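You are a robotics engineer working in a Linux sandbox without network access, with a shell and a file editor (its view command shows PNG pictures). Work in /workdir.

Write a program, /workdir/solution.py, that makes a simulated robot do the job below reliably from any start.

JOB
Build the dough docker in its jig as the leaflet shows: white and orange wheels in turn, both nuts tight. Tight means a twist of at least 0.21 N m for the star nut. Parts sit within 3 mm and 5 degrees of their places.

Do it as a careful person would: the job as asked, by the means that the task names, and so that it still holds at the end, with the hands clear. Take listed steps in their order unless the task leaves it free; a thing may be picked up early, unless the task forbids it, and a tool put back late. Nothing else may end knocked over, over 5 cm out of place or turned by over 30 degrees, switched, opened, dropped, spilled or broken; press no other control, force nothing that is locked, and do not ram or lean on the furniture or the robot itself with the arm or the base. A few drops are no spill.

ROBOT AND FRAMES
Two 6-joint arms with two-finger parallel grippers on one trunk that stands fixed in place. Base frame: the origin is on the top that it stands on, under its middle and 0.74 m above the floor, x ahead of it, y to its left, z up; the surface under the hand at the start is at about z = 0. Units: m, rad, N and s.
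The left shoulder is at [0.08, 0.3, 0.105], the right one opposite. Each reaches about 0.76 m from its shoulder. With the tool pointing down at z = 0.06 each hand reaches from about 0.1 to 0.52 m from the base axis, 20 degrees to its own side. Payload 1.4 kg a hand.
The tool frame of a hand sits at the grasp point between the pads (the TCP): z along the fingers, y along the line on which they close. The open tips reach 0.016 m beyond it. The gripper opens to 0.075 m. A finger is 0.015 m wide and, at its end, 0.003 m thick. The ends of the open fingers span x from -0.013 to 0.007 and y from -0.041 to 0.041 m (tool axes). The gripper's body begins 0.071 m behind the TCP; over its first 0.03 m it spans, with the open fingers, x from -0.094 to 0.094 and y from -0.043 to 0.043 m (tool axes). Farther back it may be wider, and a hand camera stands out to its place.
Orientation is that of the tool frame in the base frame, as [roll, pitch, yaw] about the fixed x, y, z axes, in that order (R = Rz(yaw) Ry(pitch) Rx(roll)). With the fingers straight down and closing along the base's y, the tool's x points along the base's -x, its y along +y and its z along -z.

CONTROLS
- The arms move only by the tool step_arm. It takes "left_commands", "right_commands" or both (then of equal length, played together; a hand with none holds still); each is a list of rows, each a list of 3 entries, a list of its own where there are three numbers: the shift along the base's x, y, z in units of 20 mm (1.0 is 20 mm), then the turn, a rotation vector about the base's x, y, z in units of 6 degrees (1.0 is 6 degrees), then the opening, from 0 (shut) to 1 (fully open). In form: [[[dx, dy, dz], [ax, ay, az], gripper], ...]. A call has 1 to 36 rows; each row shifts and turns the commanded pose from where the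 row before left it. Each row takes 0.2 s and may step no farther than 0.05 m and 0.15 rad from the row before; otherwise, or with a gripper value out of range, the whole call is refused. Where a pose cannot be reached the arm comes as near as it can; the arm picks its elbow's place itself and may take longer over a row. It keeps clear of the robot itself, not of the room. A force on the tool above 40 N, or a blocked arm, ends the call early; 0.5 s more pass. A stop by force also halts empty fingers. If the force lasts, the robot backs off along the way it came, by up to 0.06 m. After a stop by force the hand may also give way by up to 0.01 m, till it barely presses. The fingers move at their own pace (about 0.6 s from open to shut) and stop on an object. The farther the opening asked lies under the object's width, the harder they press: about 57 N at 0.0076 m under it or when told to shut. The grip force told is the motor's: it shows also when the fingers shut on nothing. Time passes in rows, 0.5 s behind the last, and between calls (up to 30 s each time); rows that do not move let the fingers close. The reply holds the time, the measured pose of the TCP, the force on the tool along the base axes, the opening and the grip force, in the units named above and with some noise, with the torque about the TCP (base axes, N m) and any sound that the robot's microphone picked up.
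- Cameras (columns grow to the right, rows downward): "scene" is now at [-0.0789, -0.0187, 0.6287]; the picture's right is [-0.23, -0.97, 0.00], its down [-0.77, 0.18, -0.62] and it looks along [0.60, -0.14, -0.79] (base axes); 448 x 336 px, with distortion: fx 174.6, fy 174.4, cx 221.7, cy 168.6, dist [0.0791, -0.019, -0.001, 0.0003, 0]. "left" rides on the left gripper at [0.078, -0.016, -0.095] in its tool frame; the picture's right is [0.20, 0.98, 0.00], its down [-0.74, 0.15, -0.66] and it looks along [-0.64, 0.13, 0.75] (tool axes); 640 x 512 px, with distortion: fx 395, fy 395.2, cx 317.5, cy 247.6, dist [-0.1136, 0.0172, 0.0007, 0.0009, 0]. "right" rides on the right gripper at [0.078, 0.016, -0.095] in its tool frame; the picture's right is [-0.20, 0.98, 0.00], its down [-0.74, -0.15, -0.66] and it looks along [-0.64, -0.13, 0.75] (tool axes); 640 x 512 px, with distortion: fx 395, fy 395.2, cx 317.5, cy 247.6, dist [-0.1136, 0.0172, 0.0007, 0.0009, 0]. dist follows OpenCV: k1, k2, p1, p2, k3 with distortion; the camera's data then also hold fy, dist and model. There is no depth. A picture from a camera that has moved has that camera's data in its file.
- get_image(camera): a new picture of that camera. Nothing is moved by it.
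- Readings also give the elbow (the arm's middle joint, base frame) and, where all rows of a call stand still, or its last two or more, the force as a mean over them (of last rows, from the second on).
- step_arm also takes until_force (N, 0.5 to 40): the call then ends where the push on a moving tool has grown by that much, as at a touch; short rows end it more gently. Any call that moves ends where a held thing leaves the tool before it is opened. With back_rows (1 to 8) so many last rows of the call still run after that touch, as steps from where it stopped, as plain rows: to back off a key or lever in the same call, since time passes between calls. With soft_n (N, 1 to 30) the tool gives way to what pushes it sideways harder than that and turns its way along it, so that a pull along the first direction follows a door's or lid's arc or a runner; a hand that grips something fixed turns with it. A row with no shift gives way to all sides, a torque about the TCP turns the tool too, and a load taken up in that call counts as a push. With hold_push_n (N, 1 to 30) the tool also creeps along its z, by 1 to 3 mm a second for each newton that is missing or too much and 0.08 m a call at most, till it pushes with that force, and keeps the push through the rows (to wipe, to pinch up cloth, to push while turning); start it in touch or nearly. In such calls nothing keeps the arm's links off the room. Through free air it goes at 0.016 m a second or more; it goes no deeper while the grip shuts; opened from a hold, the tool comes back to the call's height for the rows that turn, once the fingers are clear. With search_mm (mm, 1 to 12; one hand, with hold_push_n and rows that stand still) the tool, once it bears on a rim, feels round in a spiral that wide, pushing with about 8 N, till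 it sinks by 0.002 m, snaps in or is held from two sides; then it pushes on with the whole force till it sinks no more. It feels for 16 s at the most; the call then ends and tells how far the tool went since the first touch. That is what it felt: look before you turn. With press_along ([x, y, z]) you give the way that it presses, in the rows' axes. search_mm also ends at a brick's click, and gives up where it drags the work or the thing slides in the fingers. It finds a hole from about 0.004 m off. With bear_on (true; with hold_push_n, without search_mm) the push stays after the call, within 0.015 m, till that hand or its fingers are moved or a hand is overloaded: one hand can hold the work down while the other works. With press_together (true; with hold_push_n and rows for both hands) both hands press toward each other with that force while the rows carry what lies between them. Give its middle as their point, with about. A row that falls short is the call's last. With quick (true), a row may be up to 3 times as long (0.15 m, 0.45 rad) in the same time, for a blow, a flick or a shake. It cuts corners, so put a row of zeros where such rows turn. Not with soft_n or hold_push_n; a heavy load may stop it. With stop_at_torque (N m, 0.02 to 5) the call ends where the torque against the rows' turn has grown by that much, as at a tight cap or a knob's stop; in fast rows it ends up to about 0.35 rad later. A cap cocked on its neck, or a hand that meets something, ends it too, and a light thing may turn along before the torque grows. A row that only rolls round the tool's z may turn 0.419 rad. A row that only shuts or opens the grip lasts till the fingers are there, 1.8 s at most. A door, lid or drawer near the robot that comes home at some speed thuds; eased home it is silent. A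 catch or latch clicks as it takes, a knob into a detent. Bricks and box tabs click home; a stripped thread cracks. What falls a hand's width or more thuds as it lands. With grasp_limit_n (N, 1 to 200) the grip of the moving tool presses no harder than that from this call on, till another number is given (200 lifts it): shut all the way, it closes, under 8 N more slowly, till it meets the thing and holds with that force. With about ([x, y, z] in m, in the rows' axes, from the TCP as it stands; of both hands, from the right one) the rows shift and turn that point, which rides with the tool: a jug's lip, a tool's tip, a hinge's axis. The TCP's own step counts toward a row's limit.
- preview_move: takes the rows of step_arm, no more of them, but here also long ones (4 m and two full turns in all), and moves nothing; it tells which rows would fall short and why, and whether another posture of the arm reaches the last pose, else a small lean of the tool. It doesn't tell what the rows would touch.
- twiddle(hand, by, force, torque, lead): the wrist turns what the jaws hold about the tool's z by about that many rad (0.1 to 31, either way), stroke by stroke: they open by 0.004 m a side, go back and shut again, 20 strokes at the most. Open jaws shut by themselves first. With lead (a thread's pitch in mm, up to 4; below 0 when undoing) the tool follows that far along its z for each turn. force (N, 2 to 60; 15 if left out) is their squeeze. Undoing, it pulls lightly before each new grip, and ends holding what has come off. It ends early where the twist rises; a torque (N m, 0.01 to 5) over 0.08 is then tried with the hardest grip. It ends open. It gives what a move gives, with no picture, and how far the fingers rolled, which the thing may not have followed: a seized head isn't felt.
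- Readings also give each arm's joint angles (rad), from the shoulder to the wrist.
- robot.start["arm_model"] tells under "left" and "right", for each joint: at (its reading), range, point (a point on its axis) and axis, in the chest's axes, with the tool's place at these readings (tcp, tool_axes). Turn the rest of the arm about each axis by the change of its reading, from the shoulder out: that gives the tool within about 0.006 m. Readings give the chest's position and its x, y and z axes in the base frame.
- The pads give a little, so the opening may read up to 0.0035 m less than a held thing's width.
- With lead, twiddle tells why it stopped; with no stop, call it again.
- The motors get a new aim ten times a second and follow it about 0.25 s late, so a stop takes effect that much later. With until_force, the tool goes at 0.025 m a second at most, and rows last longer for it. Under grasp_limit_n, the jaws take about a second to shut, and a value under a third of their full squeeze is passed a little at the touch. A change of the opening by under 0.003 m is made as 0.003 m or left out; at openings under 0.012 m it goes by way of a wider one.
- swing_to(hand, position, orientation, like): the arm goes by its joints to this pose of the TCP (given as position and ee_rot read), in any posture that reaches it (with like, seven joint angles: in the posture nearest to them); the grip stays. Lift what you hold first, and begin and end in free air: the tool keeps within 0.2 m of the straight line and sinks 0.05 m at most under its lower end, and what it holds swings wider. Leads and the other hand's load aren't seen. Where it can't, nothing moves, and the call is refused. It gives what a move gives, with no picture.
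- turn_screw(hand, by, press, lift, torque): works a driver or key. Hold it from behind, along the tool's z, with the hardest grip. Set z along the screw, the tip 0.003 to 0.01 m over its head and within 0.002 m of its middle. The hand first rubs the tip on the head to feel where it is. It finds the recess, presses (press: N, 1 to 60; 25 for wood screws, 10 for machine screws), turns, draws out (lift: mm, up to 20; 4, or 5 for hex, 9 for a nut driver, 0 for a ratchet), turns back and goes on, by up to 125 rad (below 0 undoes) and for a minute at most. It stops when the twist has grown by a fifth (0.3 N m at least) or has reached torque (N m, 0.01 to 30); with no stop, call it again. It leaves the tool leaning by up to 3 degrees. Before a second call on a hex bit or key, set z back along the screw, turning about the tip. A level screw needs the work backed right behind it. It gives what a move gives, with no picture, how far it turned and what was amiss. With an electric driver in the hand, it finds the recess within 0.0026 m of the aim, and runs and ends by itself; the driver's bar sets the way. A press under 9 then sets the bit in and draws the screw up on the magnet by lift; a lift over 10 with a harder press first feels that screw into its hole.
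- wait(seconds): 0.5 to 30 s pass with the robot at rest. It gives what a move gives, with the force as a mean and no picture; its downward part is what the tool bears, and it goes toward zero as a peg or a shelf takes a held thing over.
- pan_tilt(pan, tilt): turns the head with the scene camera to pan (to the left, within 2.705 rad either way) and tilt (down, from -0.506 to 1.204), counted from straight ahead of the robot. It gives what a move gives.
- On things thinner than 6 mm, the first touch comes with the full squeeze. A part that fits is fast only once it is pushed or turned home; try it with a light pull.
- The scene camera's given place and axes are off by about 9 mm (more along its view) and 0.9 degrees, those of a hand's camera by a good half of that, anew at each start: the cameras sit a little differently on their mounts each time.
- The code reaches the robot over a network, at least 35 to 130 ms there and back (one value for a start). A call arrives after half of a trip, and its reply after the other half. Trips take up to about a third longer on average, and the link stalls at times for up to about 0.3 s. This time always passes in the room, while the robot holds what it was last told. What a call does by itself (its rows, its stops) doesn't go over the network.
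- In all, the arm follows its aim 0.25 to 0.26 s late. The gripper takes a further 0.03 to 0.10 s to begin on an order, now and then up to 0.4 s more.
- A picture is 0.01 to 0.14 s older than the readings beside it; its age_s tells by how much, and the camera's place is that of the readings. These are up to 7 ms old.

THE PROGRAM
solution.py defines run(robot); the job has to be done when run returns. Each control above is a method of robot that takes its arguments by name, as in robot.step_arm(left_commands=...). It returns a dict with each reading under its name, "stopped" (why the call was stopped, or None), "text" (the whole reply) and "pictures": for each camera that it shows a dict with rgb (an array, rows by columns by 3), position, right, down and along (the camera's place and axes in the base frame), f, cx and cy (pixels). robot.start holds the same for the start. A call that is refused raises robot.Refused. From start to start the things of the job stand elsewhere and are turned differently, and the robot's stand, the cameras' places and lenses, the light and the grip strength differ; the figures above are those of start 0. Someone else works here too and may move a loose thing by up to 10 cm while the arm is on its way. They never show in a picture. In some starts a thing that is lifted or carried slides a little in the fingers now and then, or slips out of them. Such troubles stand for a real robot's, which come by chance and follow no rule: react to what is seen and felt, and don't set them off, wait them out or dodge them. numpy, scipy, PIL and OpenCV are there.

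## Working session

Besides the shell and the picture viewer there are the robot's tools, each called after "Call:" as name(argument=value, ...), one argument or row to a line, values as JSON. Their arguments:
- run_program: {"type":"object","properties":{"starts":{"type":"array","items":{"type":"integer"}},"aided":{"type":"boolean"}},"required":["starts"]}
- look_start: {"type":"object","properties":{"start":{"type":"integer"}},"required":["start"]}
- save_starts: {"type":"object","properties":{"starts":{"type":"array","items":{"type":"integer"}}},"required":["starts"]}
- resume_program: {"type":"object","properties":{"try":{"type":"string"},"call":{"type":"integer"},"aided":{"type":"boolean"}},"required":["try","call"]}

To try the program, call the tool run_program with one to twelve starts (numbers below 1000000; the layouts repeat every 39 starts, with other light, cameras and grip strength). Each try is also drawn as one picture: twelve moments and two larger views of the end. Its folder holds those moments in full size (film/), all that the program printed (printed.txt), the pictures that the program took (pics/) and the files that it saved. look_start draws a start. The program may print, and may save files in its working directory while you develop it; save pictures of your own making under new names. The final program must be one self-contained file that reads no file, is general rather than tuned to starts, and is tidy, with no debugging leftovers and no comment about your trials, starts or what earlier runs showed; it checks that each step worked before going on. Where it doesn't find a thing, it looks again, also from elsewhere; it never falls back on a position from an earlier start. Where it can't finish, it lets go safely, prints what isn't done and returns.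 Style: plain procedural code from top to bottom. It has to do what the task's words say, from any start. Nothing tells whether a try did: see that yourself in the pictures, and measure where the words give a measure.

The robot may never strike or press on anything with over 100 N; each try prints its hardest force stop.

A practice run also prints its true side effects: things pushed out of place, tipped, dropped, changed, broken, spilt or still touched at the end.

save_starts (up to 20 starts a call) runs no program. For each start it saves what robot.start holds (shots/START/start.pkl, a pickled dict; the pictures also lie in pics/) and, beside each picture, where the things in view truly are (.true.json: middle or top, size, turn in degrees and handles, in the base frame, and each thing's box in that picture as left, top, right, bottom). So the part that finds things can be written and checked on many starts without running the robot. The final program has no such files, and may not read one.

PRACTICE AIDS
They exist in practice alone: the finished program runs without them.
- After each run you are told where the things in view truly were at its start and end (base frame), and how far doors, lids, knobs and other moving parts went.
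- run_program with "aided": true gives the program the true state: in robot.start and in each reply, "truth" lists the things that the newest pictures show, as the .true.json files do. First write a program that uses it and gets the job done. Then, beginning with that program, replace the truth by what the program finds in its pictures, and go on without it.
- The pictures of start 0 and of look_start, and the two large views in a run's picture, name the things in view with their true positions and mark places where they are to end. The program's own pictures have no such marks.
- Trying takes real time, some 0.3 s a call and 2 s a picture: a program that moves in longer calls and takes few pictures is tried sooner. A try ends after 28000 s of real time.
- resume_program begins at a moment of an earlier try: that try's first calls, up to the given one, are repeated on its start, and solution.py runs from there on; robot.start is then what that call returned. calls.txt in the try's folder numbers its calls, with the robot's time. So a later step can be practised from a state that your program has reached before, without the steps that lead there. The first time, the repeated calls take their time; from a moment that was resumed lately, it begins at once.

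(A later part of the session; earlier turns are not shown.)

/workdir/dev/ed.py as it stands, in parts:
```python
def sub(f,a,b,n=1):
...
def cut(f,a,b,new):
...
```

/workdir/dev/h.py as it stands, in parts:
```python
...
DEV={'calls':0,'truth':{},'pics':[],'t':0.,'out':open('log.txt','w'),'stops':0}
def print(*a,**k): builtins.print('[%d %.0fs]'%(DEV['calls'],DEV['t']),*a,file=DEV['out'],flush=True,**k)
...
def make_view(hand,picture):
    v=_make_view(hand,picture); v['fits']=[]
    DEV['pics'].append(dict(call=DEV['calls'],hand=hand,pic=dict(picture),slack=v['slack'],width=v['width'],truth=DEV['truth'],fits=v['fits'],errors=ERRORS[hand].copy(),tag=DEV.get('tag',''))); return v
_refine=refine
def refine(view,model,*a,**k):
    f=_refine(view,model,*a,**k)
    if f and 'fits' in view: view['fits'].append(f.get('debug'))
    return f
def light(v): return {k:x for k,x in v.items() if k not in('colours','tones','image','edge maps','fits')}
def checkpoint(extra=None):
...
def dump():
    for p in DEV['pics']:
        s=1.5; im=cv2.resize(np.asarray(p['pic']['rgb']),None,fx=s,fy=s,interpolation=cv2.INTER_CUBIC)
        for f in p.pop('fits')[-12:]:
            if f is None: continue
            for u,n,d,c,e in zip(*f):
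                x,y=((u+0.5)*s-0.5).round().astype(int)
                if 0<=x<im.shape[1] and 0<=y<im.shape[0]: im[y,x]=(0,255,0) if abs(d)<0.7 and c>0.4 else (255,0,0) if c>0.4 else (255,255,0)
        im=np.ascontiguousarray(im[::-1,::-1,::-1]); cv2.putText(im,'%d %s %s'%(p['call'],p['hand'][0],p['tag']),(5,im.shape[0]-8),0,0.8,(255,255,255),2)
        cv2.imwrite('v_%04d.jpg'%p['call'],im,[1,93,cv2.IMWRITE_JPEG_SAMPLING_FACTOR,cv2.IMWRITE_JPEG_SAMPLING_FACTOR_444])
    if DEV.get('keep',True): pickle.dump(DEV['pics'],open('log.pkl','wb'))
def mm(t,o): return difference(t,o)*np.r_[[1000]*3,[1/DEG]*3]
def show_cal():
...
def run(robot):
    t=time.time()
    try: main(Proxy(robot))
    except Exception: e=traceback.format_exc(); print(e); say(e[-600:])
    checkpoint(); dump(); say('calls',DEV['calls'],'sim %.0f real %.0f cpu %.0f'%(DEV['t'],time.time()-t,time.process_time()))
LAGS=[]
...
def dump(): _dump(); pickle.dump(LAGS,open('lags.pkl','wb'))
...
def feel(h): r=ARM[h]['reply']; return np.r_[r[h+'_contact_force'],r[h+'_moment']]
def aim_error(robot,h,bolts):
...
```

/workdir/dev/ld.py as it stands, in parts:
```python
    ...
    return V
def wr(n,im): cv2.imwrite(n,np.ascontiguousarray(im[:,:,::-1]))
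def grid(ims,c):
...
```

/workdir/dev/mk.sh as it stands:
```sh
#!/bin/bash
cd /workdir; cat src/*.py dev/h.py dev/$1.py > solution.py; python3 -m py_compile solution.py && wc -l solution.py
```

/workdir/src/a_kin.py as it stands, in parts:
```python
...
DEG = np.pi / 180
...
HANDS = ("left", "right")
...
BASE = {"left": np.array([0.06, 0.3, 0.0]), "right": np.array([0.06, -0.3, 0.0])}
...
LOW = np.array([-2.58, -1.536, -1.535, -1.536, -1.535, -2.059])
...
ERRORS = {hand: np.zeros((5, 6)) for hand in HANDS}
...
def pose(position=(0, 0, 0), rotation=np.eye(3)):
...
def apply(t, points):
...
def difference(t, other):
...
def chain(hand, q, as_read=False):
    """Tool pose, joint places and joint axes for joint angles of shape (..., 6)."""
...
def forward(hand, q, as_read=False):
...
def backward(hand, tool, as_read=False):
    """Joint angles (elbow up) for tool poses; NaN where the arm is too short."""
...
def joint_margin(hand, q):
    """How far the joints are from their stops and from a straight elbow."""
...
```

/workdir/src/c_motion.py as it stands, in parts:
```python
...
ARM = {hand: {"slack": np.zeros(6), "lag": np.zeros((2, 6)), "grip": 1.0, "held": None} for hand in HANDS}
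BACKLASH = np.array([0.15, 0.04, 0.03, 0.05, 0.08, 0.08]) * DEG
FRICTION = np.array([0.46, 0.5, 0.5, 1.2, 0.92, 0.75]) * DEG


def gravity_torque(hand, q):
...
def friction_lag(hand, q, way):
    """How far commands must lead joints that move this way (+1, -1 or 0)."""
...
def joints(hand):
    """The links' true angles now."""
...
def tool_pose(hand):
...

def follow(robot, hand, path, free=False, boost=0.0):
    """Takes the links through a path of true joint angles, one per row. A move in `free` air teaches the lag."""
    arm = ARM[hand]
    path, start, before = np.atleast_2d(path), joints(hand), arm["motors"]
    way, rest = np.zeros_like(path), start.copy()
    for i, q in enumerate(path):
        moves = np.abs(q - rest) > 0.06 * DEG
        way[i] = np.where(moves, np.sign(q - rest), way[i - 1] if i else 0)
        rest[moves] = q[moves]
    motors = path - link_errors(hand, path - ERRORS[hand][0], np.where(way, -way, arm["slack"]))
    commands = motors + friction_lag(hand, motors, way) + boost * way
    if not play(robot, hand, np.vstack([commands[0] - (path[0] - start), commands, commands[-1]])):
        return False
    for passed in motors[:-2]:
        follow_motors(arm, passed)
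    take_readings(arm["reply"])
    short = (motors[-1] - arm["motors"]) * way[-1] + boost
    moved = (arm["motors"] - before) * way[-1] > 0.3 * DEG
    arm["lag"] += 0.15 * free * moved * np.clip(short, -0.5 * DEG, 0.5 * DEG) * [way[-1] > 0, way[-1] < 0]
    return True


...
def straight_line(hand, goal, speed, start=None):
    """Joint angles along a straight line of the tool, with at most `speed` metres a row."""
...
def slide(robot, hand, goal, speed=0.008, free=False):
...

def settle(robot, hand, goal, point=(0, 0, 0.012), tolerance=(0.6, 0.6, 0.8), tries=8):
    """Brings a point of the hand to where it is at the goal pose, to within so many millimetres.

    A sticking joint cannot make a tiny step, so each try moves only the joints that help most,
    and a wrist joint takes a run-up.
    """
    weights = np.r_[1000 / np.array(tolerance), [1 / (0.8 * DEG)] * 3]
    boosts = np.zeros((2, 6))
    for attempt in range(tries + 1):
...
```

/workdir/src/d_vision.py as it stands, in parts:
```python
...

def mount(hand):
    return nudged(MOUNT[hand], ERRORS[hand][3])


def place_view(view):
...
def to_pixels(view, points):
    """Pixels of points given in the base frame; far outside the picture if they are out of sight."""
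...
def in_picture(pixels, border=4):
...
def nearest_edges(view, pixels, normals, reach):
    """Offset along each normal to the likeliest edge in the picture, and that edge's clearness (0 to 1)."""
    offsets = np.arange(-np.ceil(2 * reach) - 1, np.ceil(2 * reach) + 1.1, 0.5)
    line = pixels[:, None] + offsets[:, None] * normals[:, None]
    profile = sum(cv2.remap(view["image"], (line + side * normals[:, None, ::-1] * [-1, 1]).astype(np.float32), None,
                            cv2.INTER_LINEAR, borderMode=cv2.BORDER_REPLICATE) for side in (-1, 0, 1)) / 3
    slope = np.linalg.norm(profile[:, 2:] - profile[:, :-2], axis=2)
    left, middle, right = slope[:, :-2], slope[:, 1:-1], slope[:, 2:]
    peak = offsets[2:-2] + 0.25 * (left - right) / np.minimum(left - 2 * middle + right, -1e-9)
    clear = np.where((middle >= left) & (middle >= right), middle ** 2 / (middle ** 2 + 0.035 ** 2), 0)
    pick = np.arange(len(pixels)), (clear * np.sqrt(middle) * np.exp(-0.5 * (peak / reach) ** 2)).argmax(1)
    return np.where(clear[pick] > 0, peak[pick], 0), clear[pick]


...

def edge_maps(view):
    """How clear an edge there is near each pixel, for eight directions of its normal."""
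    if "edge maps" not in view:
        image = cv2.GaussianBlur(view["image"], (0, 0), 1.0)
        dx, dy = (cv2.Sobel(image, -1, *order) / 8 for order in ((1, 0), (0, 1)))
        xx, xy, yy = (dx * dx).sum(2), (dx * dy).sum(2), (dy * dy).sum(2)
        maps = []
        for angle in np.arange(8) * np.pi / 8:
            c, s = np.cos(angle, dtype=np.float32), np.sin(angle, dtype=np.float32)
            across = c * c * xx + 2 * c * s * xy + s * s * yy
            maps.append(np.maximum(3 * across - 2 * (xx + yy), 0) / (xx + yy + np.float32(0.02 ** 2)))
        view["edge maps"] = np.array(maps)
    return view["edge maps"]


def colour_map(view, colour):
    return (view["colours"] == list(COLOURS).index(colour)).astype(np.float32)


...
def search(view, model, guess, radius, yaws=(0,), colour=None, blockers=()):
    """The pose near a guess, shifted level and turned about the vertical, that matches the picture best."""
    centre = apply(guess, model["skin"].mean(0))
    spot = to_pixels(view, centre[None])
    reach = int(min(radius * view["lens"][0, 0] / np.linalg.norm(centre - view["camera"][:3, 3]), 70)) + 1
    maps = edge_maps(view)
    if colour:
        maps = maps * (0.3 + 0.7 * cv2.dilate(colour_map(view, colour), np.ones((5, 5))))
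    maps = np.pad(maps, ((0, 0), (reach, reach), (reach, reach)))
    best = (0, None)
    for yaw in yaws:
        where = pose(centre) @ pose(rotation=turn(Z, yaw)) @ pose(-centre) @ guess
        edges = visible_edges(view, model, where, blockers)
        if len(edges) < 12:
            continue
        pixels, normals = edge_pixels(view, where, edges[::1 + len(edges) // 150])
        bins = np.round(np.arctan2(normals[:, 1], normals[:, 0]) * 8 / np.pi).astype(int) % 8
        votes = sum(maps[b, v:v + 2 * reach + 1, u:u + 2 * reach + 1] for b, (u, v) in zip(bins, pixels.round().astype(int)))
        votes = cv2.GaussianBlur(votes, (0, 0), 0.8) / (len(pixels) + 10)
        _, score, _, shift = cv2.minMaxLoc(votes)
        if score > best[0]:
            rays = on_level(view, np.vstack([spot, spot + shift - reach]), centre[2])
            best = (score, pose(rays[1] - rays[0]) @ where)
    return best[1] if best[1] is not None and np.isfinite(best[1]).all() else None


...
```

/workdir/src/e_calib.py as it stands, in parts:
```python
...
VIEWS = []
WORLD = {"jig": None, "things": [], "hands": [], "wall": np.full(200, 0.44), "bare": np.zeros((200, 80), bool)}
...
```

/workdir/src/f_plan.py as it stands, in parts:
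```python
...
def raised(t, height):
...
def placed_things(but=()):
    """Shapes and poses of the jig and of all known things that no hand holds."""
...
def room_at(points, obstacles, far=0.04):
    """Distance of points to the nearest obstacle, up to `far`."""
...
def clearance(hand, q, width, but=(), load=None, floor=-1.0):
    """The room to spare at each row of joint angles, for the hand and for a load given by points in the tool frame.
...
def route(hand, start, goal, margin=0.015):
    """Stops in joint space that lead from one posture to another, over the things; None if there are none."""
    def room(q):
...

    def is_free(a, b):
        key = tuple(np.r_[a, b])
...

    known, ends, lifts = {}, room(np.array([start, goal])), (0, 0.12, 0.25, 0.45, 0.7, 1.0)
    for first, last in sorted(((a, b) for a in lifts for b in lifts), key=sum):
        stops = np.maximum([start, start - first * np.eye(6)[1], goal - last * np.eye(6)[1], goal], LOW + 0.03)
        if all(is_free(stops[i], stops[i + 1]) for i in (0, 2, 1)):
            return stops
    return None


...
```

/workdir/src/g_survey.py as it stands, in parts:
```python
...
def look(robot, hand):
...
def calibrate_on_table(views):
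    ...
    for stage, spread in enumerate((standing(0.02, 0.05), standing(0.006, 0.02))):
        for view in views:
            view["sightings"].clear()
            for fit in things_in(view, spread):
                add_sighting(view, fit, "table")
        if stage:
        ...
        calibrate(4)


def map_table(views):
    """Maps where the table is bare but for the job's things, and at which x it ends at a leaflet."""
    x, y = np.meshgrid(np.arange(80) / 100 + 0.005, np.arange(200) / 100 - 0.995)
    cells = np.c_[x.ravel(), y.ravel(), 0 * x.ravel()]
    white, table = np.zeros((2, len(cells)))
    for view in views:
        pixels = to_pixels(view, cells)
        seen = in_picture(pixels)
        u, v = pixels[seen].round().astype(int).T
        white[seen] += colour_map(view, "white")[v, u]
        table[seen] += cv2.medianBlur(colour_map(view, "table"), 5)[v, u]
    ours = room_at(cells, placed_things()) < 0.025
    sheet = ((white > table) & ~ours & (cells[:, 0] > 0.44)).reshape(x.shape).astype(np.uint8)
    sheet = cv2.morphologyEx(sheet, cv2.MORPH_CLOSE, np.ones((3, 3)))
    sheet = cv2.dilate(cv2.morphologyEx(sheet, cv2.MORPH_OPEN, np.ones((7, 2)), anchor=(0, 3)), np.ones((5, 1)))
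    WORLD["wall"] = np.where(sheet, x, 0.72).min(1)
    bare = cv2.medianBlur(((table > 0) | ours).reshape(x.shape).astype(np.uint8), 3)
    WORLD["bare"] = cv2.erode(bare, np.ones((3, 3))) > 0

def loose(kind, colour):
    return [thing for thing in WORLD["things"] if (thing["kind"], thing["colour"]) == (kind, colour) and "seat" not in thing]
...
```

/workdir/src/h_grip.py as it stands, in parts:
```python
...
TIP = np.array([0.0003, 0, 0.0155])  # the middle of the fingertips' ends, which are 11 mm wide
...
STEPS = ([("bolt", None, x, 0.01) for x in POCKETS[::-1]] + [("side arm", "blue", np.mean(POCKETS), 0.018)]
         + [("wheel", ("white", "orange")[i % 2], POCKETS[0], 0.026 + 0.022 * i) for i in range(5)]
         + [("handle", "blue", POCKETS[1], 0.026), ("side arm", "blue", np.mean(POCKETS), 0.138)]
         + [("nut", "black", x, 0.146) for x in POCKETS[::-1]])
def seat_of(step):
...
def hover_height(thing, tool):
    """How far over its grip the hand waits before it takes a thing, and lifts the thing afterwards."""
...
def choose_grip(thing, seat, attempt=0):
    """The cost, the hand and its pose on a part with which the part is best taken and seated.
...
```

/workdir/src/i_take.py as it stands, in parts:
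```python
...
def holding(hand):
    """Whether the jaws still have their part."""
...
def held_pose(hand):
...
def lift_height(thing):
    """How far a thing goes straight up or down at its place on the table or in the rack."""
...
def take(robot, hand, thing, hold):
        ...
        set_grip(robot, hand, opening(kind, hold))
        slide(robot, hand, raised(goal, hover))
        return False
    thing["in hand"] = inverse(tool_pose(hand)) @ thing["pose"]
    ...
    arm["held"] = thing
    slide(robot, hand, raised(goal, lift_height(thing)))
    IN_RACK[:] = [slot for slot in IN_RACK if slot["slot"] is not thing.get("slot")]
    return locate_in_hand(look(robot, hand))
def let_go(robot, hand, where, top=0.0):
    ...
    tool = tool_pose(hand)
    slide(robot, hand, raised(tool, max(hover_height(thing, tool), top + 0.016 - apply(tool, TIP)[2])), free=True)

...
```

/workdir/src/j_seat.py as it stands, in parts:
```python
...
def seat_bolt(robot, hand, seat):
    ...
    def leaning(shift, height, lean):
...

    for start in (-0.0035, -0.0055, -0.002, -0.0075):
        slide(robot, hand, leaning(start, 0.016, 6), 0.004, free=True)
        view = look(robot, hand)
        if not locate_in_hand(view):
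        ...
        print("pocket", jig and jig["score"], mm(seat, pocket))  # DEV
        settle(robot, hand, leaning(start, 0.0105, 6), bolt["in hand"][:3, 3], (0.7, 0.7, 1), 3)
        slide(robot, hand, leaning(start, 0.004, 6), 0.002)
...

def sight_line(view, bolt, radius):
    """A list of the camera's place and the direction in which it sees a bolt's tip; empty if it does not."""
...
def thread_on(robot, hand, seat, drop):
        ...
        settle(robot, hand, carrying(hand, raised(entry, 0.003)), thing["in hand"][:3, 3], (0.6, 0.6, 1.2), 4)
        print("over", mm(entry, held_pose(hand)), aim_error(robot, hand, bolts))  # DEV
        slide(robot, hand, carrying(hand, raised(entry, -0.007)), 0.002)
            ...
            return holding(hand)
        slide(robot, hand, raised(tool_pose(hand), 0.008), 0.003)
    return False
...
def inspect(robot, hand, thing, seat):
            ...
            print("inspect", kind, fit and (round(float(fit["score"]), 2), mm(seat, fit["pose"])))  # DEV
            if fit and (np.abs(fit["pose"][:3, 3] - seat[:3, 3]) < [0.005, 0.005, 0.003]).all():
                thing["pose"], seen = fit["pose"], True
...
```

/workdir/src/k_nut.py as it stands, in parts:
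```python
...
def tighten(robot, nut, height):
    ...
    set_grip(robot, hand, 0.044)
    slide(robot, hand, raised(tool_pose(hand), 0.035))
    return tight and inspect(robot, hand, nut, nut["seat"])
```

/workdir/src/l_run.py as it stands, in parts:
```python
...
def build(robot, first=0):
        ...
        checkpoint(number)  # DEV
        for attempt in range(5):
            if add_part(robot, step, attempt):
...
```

```bash
cd /workdir && cat >> dev/ld.py <<'E'
def load_ck(run,ck):
    arm,w,vs,_,x=pickle.load(open(f'/workdir/runs/{run}/ck_{ck}.pkl','rb')); WORLD.update(w); VIEWS[:]=vs
    for h in HANDS: ARM[h].clear(); ARM[h].update(arm[h]); ERRORS[h][:]=ARM[h].pop('errors')
    return x
E
cat > dev/t36.py <<'E'
exec(open('/workdir/dev/ld.py').read())
load_ck('022_start33',334)
step=STEPS[10]; seat=seat_of(step)
cost,hand,hold,thing=min([(*choose_grip(t,seat,0),t) for t in loose('nut','black')],key=lambda o:o[0])
goal=thing['pose']@hold; q=backward(hand,raised(goal,hover_height(thing,goal))); s=joints(hand); ARM[hand]['width']=0.042
print(s,q,joint_margin(hand,q)); print(route(hand,s,q))
for a in (0,0.12,0.25,0.45,0.7,1.0):
    e=np.eye(6)[1]
    print(a,clearance(hand,np.array([s-a*e,q-a*e]),0.042,floor=0.04)*1000, forward(hand,np.array([s-a*e,q-a*e]))[:,:3,3].ravel())
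print(WORLD['wall'][::5])
im=np.kron(WORLD['bare'].astype(np.uint8)*200,np.ones((5,5),np.uint8)); im=np.dstack([im]*3)
for i,w in enumerate(WORLD['wall']): cv2.circle(im,(int(w*500),i*5),2,(255,0,0),-1)
load_ck('022_start34',127)
im2=np.kron(WORLD['bare'].astype(np.uint8)*200,np.ones((5,5),np.uint8)); im2=np.dstack([im2]*3)
for i,w in enumerate(WORLD['wall']): cv2.circle(im2,(int(w*500),i*5),2,(255,0,0),-1)
wr('dev/m.png',np.vstack([np.rot90(im)[:,::-1],np.rot90(im2)[:,::-1]]))
E
python3 dev/t36.py; grep -n '"tones"' src/*.py; ls runs/022_start33/pics | head -5
```

```text
[ 1.26  0.39  0.32  1.42 -1.24 -1.17] [ 0.37 -0.41  0.86  1.   -0.35  1.19] 0.5358257103340087
None
0 [36.   -3.33] [0.31 0.52 0.17 0.23 0.35 0.05]
0.12 [36.   13.15] [0.3  0.51 0.2  0.23 0.35 0.07]
0.25 [36.   31.85] [0.3  0.5  0.24 0.24 0.35 0.09]
0.45 [36. 36.] [0.29 0.47 0.28 0.24 0.35 0.13]
0.7 [36. 36.] [0.27 0.42 0.33 0.23 0.35 0.17]
1.0 [36. 36.] [0.25 0.35 0.36 0.2  0.34 0.21]
[0.55 0.55 0.55 0.55 0.55 0.55 0.72 0.69 0.65 0.59 0.56 0.54 0.54 0.54 0.54 0.54 0.54 0.54 0.54 0.54 0.72 0.72 0.72 0.72 0.59 0.59 0.53 0.53 0.53 0.53 0.53 0.52 0.52 0.54 0.61 0.72 0.72 0.43 0.43
 0.43]
src/d_vision.py:66:    view["colours"], view["tones"] = np.argmin(gaps, axis=0), tones
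000_left.json
000_left.png
000_right.json
000_right.png
000_scene.json
```

View /workdir/dev/m.png

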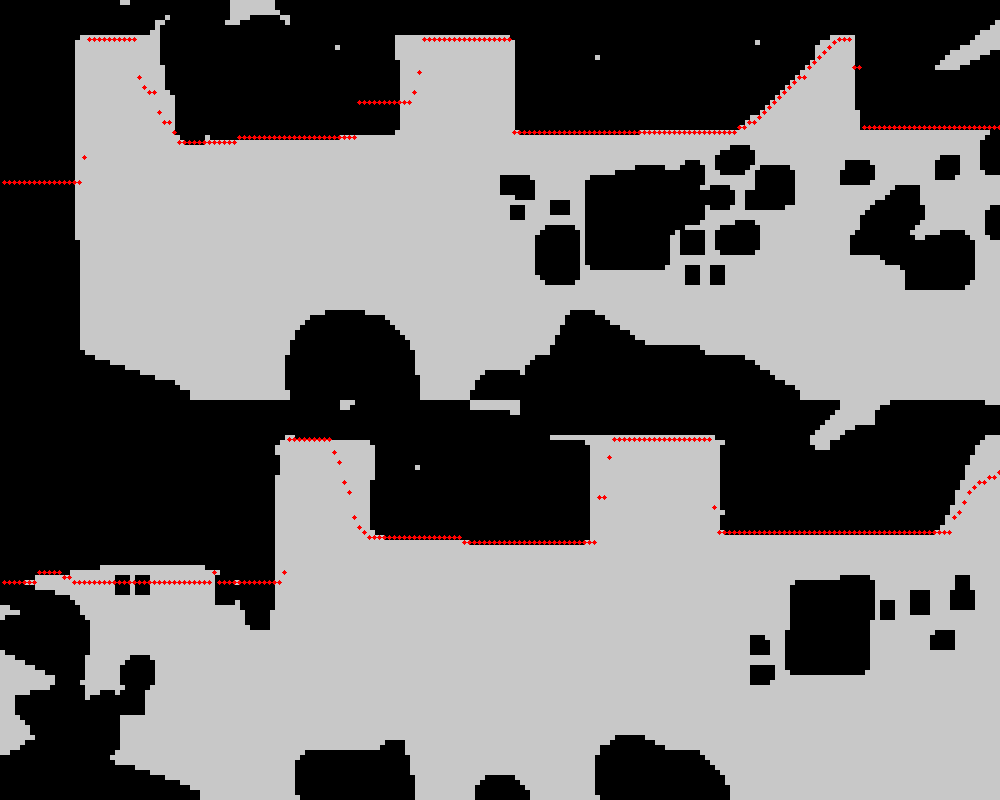

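```bash
cd /workdir && cat >> dev/t36.py <<'E'
load_ck('022_start33',334)
e=np.eye(6)[1]
for a,b in ((0.45,0.45),(0.7,1.0),(1,1)):
    Q=np.linspace(s-a*e,q-b*e,12); print(a,b,clearance(hand,Q,0.042,floor=0.04)*1000)
Q=np.linspace(q-0.45*e,q,12); print(clearance(hand,Q,0.042,floor=0.04)*1000)
Q=np.linspace(s-0.45*e,s,12); print(clearance(hand,Q,0.042,floor=0.04)*1000)
print([(t['kind'],t['pose'][:3,3]) for t in WORLD['things']])
E
python3 dev/t36.py | tail -6
```

```text
0.45 0.45 [36.   36.   36.   36.   36.   36.   26.56 10.34 -0.92 10.6  36.   36.  ]
0.7 1.0 [36.   36.   36.   36.   36.   36.   26.56 10.34 -0.92 10.6  36.   36.  ]
1 1 [36.   36.   36.   36.   36.   36.   26.56 10.34 -0.92 10.6  36.   36.  ]
[36.   36.   36.   36.   36.   31.18 25.23 19.34 13.54  7.81  2.19 -3.33]
[36. 36. 36. 36. 36. 36. 36. 36. 36. 36. 36. 36.]
[('rack', array([0.34, 0.16, 0.  ])), ('bolt', array([0.31, 0.43, 0.01])), ('bolt', array([0.37, 0.43, 0.01])), ('handle', array([0.37, 0.43, 0.03])), ('wheel', array([0.31, 0.43, 0.11])), ('wheel', array([0.31, 0.43, 0.03])), ('wheel', array([0.31, 0.43, 0.07])), ('wheel', array([0.31, 0.43, 0.05])), ('wheel', array([0.31, 0.43, 0.09])), ('side arm', array([0.34, 0.43, 0.02])), ('side arm', array([0.34, 0.43, 0.14])), ('nut', array([0.23, 0.34, 0.  ])), ('nut', array([0.19, 0.21, 0.  ]))]
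```

```bash
cd /workdir && cat > /tmp/e1.py <<'E'
exec(open('/workdir/dev/ed.py').read())
# motion
sub('src/c_motion.py','''FRICTION = np.array([0.46, 0.5, 0.5, 1.2, 0.92, 0.75]) * DEG
''','''FRICTION = np.array([0.46, 0.5, 0.5, 1.2, 0.92, 0.75]) * DEG
STIFFNESS = np.array([80, 80, 80, 10, 10, 10])  # N m per rad
''')
sub('src/c_motion.py','def follow(robot, hand, path, free=False, boost=0.0):','def follow(robot, hand, path, free=False, boost=0.0, torque=0.0):')
sub('src/c_motion.py','friction_lag(hand, motors, way) + boost * way\n','friction_lag(hand, motors, way) + boost * way + torque / STIFFNESS\n')
sub('src/c_motion.py','''def settle(robot''','''def press(robot, hand, goal, point, force, speed=0.002):
    """Like slide, while a point of the hand bears on something with this force."""
    path = straight_line(hand, goal, speed)
    tools, places, axes = chain(hand, path)
    torque = np.cross(axes, apply(tools, point)[:, None] - places) @ force
    return np.isfinite(path).all() and follow(robot, hand, path, torque=torque)


def lift(robot, hand, height):
    """Raises the hand: straight up as far as the arm can, and from there by the shoulder."""
    tool = tool_pose(hand)
    line = straight_line(hand, pose(height * Z) @ tool, 0.008)
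    able = int(np.cumprod(joint_margin(hand, line) > 0.02).sum())
    path = np.vstack([joints(hand), line[:able]])
    step = height / len(line) / max(np.linalg.norm((tool[:3, 3] - BASE[hand])[:2]) - 0.02, 0.15)
    arc = path[-1] - np.outer(np.arange(1, len(line) - able + 1), step * np.eye(6)[1])
    return follow(robot, hand, np.vstack([path[1:], arc]), free=able == len(line))


def settle(robot''')
# vision memory
sub('src/d_vision.py','''    view["colours"], view["tones"] = np.argmin(gaps, axis=0), tones
    view["image"] = np.sqrt(rgb / np.float32(np.exp(arm["table"][2])))
    return view
''','''    view.update(colours=np.argmin(gaps, axis=0).astype(np.uint8), rgb=picture["rgb"], light=np.exp(arm["table"][2]))
    return view


def prepared(view):
    """A view's picture evened out for brightness, and how clear its edges are for eight directions of their normal."""
    if PREPARED.get("view") is not view:
        image = np.sqrt((cv2.GaussianBlur(np.asarray(view["rgb"], np.float32), (0, 0), 0.7) + 3) / np.float32(view["light"]))
        dx, dy = (cv2.Sobel(cv2.GaussianBlur(image, (0, 0), 1.0), -1, *order) / 8 for order in ((1, 0), (0, 1)))
        xx, xy, yy = (dx * dx).sum(2), (dx * dy).sum(2), (dy * dy).sum(2)
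        maps = []
        for angle in np.arange(8) * np.pi / 8:
            c, s = np.cos(angle, dtype=np.float32), np.sin(angle, dtype=np.float32)
            across = c * c * xx + 2 * c * s * xy + s * s * yy
            maps.append(np.maximum(3 * across - 2 * (xx + yy), 0) / (xx + yy + np.float32(0.02 ** 2)))
        PREPARED.update(view=view, image=image, edges=np.array(maps))
    return PREPARED
''')
cut('src/d_vision.py','def edge_maps(view):','def colour_map(','')
sub('src/d_vision.py','maps = edge_maps(view)','maps = prepared(view)["edges"]')
sub('src/d_vision.py','''    profile = sum(cv2.remap(view["image"], (line''','''    image = prepared(view)["image"]
    profile = sum(cv2.remap(image, (line''')
sub('src/d_vision.py','''

def mount(hand):''','''PREPARED = {}


def mount(hand):''')
sub('src/g_survey.py','''        for view in views:
            view["sightings"].clear()
''','''        for view in views:
            place_view(view)
            view["sightings"].clear()
''')
cut('src/g_survey.py','def map_table(views):','def loose(','''def map_table(views):
    """Maps where the table is bare but for the job's things, and at which x it ends at a leaflet."""
    x, y = np.meshgrid(np.arange(80) / 100 + 0.005, np.arange(200) / 100 - 0.995)
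    cells = np.c_[x.ravel(), y.ravel(), 0 * x.ravel()]
    bare = room_at(cells, placed_things()) < 0.025
    for view in views:
        pixels = to_pixels(view, cells)
        seen = in_picture(pixels)
        u, v = pixels[seen].round().astype(int).T
        bare[seen] |= cv2.medianBlur(colour_map(view, "table"), 5)[v, u] > 0
    bare = cv2.erode(cv2.medianBlur(bare.reshape(x.shape).astype(np.uint8), 3), np.ones((3, 3)))
    _, patches, stats, _ = cv2.connectedComponentsWithStats(bare, connectivity=4)
    WORLD["bare"] = (bare > 0) & (stats[patches, 4] > 150)
    WORLD["wall"] = np.clip((x * WORLD["bare"]).max(1) + 0.005, 0.44, 0.72)


''')
# route
sub('src/f_plan.py','''    for first, last in sorted(((a, b) for a in lifts for b in lifts), key=sum):
        stops = np.maximum([start, start - first * np.eye(6)[1], goal - last * np.eye(6)[1], goal], LOW + 0.03)
        if all(is_free(stops[i], stops[i + 1]) for i in (0, 2, 1)):
            return stops
''','''    for first, last, unfold in sorted(((a, b, c) for a in lifts for b in lifts for c in (0, 0.4, 0.8)), key=sum):
        up, down = start - first * np.eye(6)[1], goal - last * np.eye(6)[1]
        stops = np.maximum([start, up] + [(up + down) / 2 - unfold * np.eye(6)[2]] * (unfold > 0) + [down, goal], LOW + 0.03)
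        if is_free(*stops[:2]) and is_free(*stops[-2:]) and all(map(is_free, stops[1:-2], stops[2:-1])):
            return stops
''')
# take
sub('src/i_take.py','''    slide(robot, hand, raised(tool, max(hover_height(thing, tool), top + 0.016 - apply(tool, TIP)[2])), free=True)''',
'''    lift(robot, hand, max(hover_height(thing, tool), top + 0.016 - apply(tool, TIP)[2]))''')
sub('src/i_take.py','''        slide(robot, hand, raised(goal, hover))
        return False''','''        lift(robot, hand, hover)
        return False''')
sub('src/i_take.py','''    slide(robot, hand, raised(goal, lift_height(thing)))
''','''    lift(robot, hand, lift_height(thing))
''')
cut('src/j_seat.py','    for start in (-0.0035','        view = look(robot, hand)','''    def head():
        return difference(pocket, held_pose(hand))[:3]

    for start in (-0.0035, -0.005, -0.002, -0.0035, -0.0065):
        slide(robot, hand, leaning(start, 0.016, 8), 0.004, free=True)
''')
cut('src/j_seat.py','        settle(robot, hand, leaning(start, 0.0105','def sight_line','''        point = bolt["in hand"][:3, 3]
        settle(robot, hand, leaning(start, 0.0115, 8), point, (0.7, 0.7, 1), 3)
        print("  over", head() * 1000, corner)  # DEV
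        slide(robot, hand, leaning(start, 0.0075, 8), 0.002)
        print("  touch", head() * 1000, feel(hand))  # DEV
        for push in (0.8, 1.4, 2.0, 2.8):
            if head()[2] < 0.005 or head() @ corner > 0.004 or not holding(hand):
                break
            way = pocket[:3, :3] @ (0.005 * corner - head() * [1, 1, 0])
            press(robot, hand, leaning(0.001, head()[2] - 0.0005, 8), point, push * way / np.linalg.norm(way) - 2 * Z)
            print("  pushed", push, head() * 1000, feel(hand))  # DEV
        if not holding(hand):
            return False
        if head()[2] < 0.0065:
            press(robot, hand, leaning(0, 0, 0), point, -2 * Z)
            print("bolt in", mm(pocket, held_pose(hand)), feel(hand))  # DEV
            if head()[2] < 0.004:
                return holding(hand)
        lift(robot, hand, 0.014 - head()[2])
    return False


''')
sub('src/j_seat.py',', aim_error(robot, hand, bolts))',')')
sub('src/j_seat.py','< [0.005, 0.005, 0.003]).all()','< [0.007, 0.007, 0.005]).all()')
sub('src/j_seat.py','        slide(robot, hand, raised(tool_pose(hand), 0.008), 0.003)','        lift(robot, hand, 0.008)')
sub('src/k_nut.py','    slide(robot, hand, raised(tool_pose(hand), 0.035))','    lift(robot, hand, 0.035)')
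# harness
cut('dev/h.py',"    DEV['pics'].append(dict(call","_refine=refine","""    d=dict(call=DEV['calls'],hand=hand,slack=v['slack'],width=v['width'],truth=DEV['truth'],errors=ERRORS[hand].copy(),tag=DEV.get('tag',''))
    os.makedirs('p',exist_ok=True); pickle.dump(dict(d,pic=dict(picture)),open('p/%04d.pkl'%DEV['calls'],'wb')); DEV['pics'].append(dict(d,fits=v['fits'])); return v
""")
sub('dev/h.py',"view['fits'].append(f.get('debug'))","view['fits'].append([np.float32(x) for x in f['debug'][:4]]); del view['fits'][:-12]")
sub('dev/h.py',"for u,n,d,c,e in zip(*f):","for u,n,d,c in zip(*f):")
sub('dev/h.py',"('colours','tones','image','edge maps','fits')","('colours','rgb','fits')")
sub('dev/h.py',"im=cv2.resize(np.asarray(p['pic']['rgb']),","im=cv2.resize(np.asarray(pickle.load(open('p/%04d.pkl'%p['call'],'rb'))['pic']['rgb']),")
sub('dev/h.py',"    if DEV.get('keep',True): pickle.dump(DEV['pics'],open('log.pkl','wb'))\n","")
sub('dev/h.py',"'sim %.0f real %.0f cpu %.0f'%(DEV['t'],time.time()-t,time.process_time())","'sim %.0f real %.0f cpu %.0f'%(DEV['t'],time.time()-t,time.process_time()),'MB',__import__('resource').getrusage(0).ru_maxrss//1024")
sub('dev/ld.py',"def wr(n,im)","""def pic(run,call):
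    p=pickle.load(open(f'/workdir/runs/{run}/p/%04d.pkl'%call,'rb')); h=p['hand']; a=ARM[h]; a['slack']=p['slack']; a['width']=p['width']; ERRORS[h][:]=p['errors']
    v=make_view(h,p['pic']); v['log']=p; return v
def calls_with_pics(run,a=0,b=99999): return [n for n in sorted(int(f[-8:-4]) for f in glob.glob(f'/workdir/runs/{run}/p/*.pkl')) if a<=n<=b]
def wr(n,im)""")
sub('src/l_run.py','for attempt in range(5):','for attempt in range(3):')
E
python3 /tmp/e1.py && cat > dev/x_quick.py <<'E'
def tighten(robot,nut,height): return True
_travel=travel
def travel(robot,hand,goal):
    ok=_travel(robot,hand,goal)
    if not ok: print('NO ROUTE',hand,joints(hand),goal,traceback.extract_stack()[-2].name)
    return ok
_look_around=look_around
def look_around(robot,shift):
    print('look around'); checkpoint(); _look_around(robot,shift); print('  found',len(WORLD['things']))
E
dev/mk.sh x_quick; python3 dev/t36.py | sed -n 2,7p; sed -n 1,12p dev/lay.py | cut -c1-200
```

```text
1792 solution.py
[[ 1.26  0.39  0.32  1.42 -1.24 -1.17]
 [ 1.26  0.27  0.32  1.42 -1.24 -1.17]
 [ 0.82 -0.13  0.19  1.21 -0.8   0.01]
 [ 0.37 -0.53  0.86  1.   -0.35  1.19]
 [ 0.37 -0.41  0.86  1.   -0.35  1.19]]
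0 [36.   -3.33] [0.31 0.52 0.17 0.23 0.35 0.05]
exec(open('dev/ld.py').read())
import json
L={}
for s in range(39):
    st=pickle.load(open(f'shots/{s}/start.pkl','rb')); th={}
    for f in glob.glob(f'shots/{s}/pics/*.true.json'):
        for t in json.load(open(f))['things']: th[(t['name'],tuple(t['centre']))]=t
    p=dict(st['pictures']['scene']); im=np.zeros((512,640,3),np.uint8); im[:336,:448]=p['rgb']; p['rgb']=im
    ARM['left'].pop('table',None); ARM['left']['width']=0.075; v=make_view('left',p)
    v['camera']=pose(p['position'],Rotation.from_matrix(np.array([p['right'],p['down'],p['along']]).T).as_matrix())
    leaf=([t for t in th.values() if t['name']=='dough docker leaflet']+[None])[0]
    ours=np.array([t['centre'] for t in th.values() if t['name'] in('side arm','pin wheel','star nut')])
```

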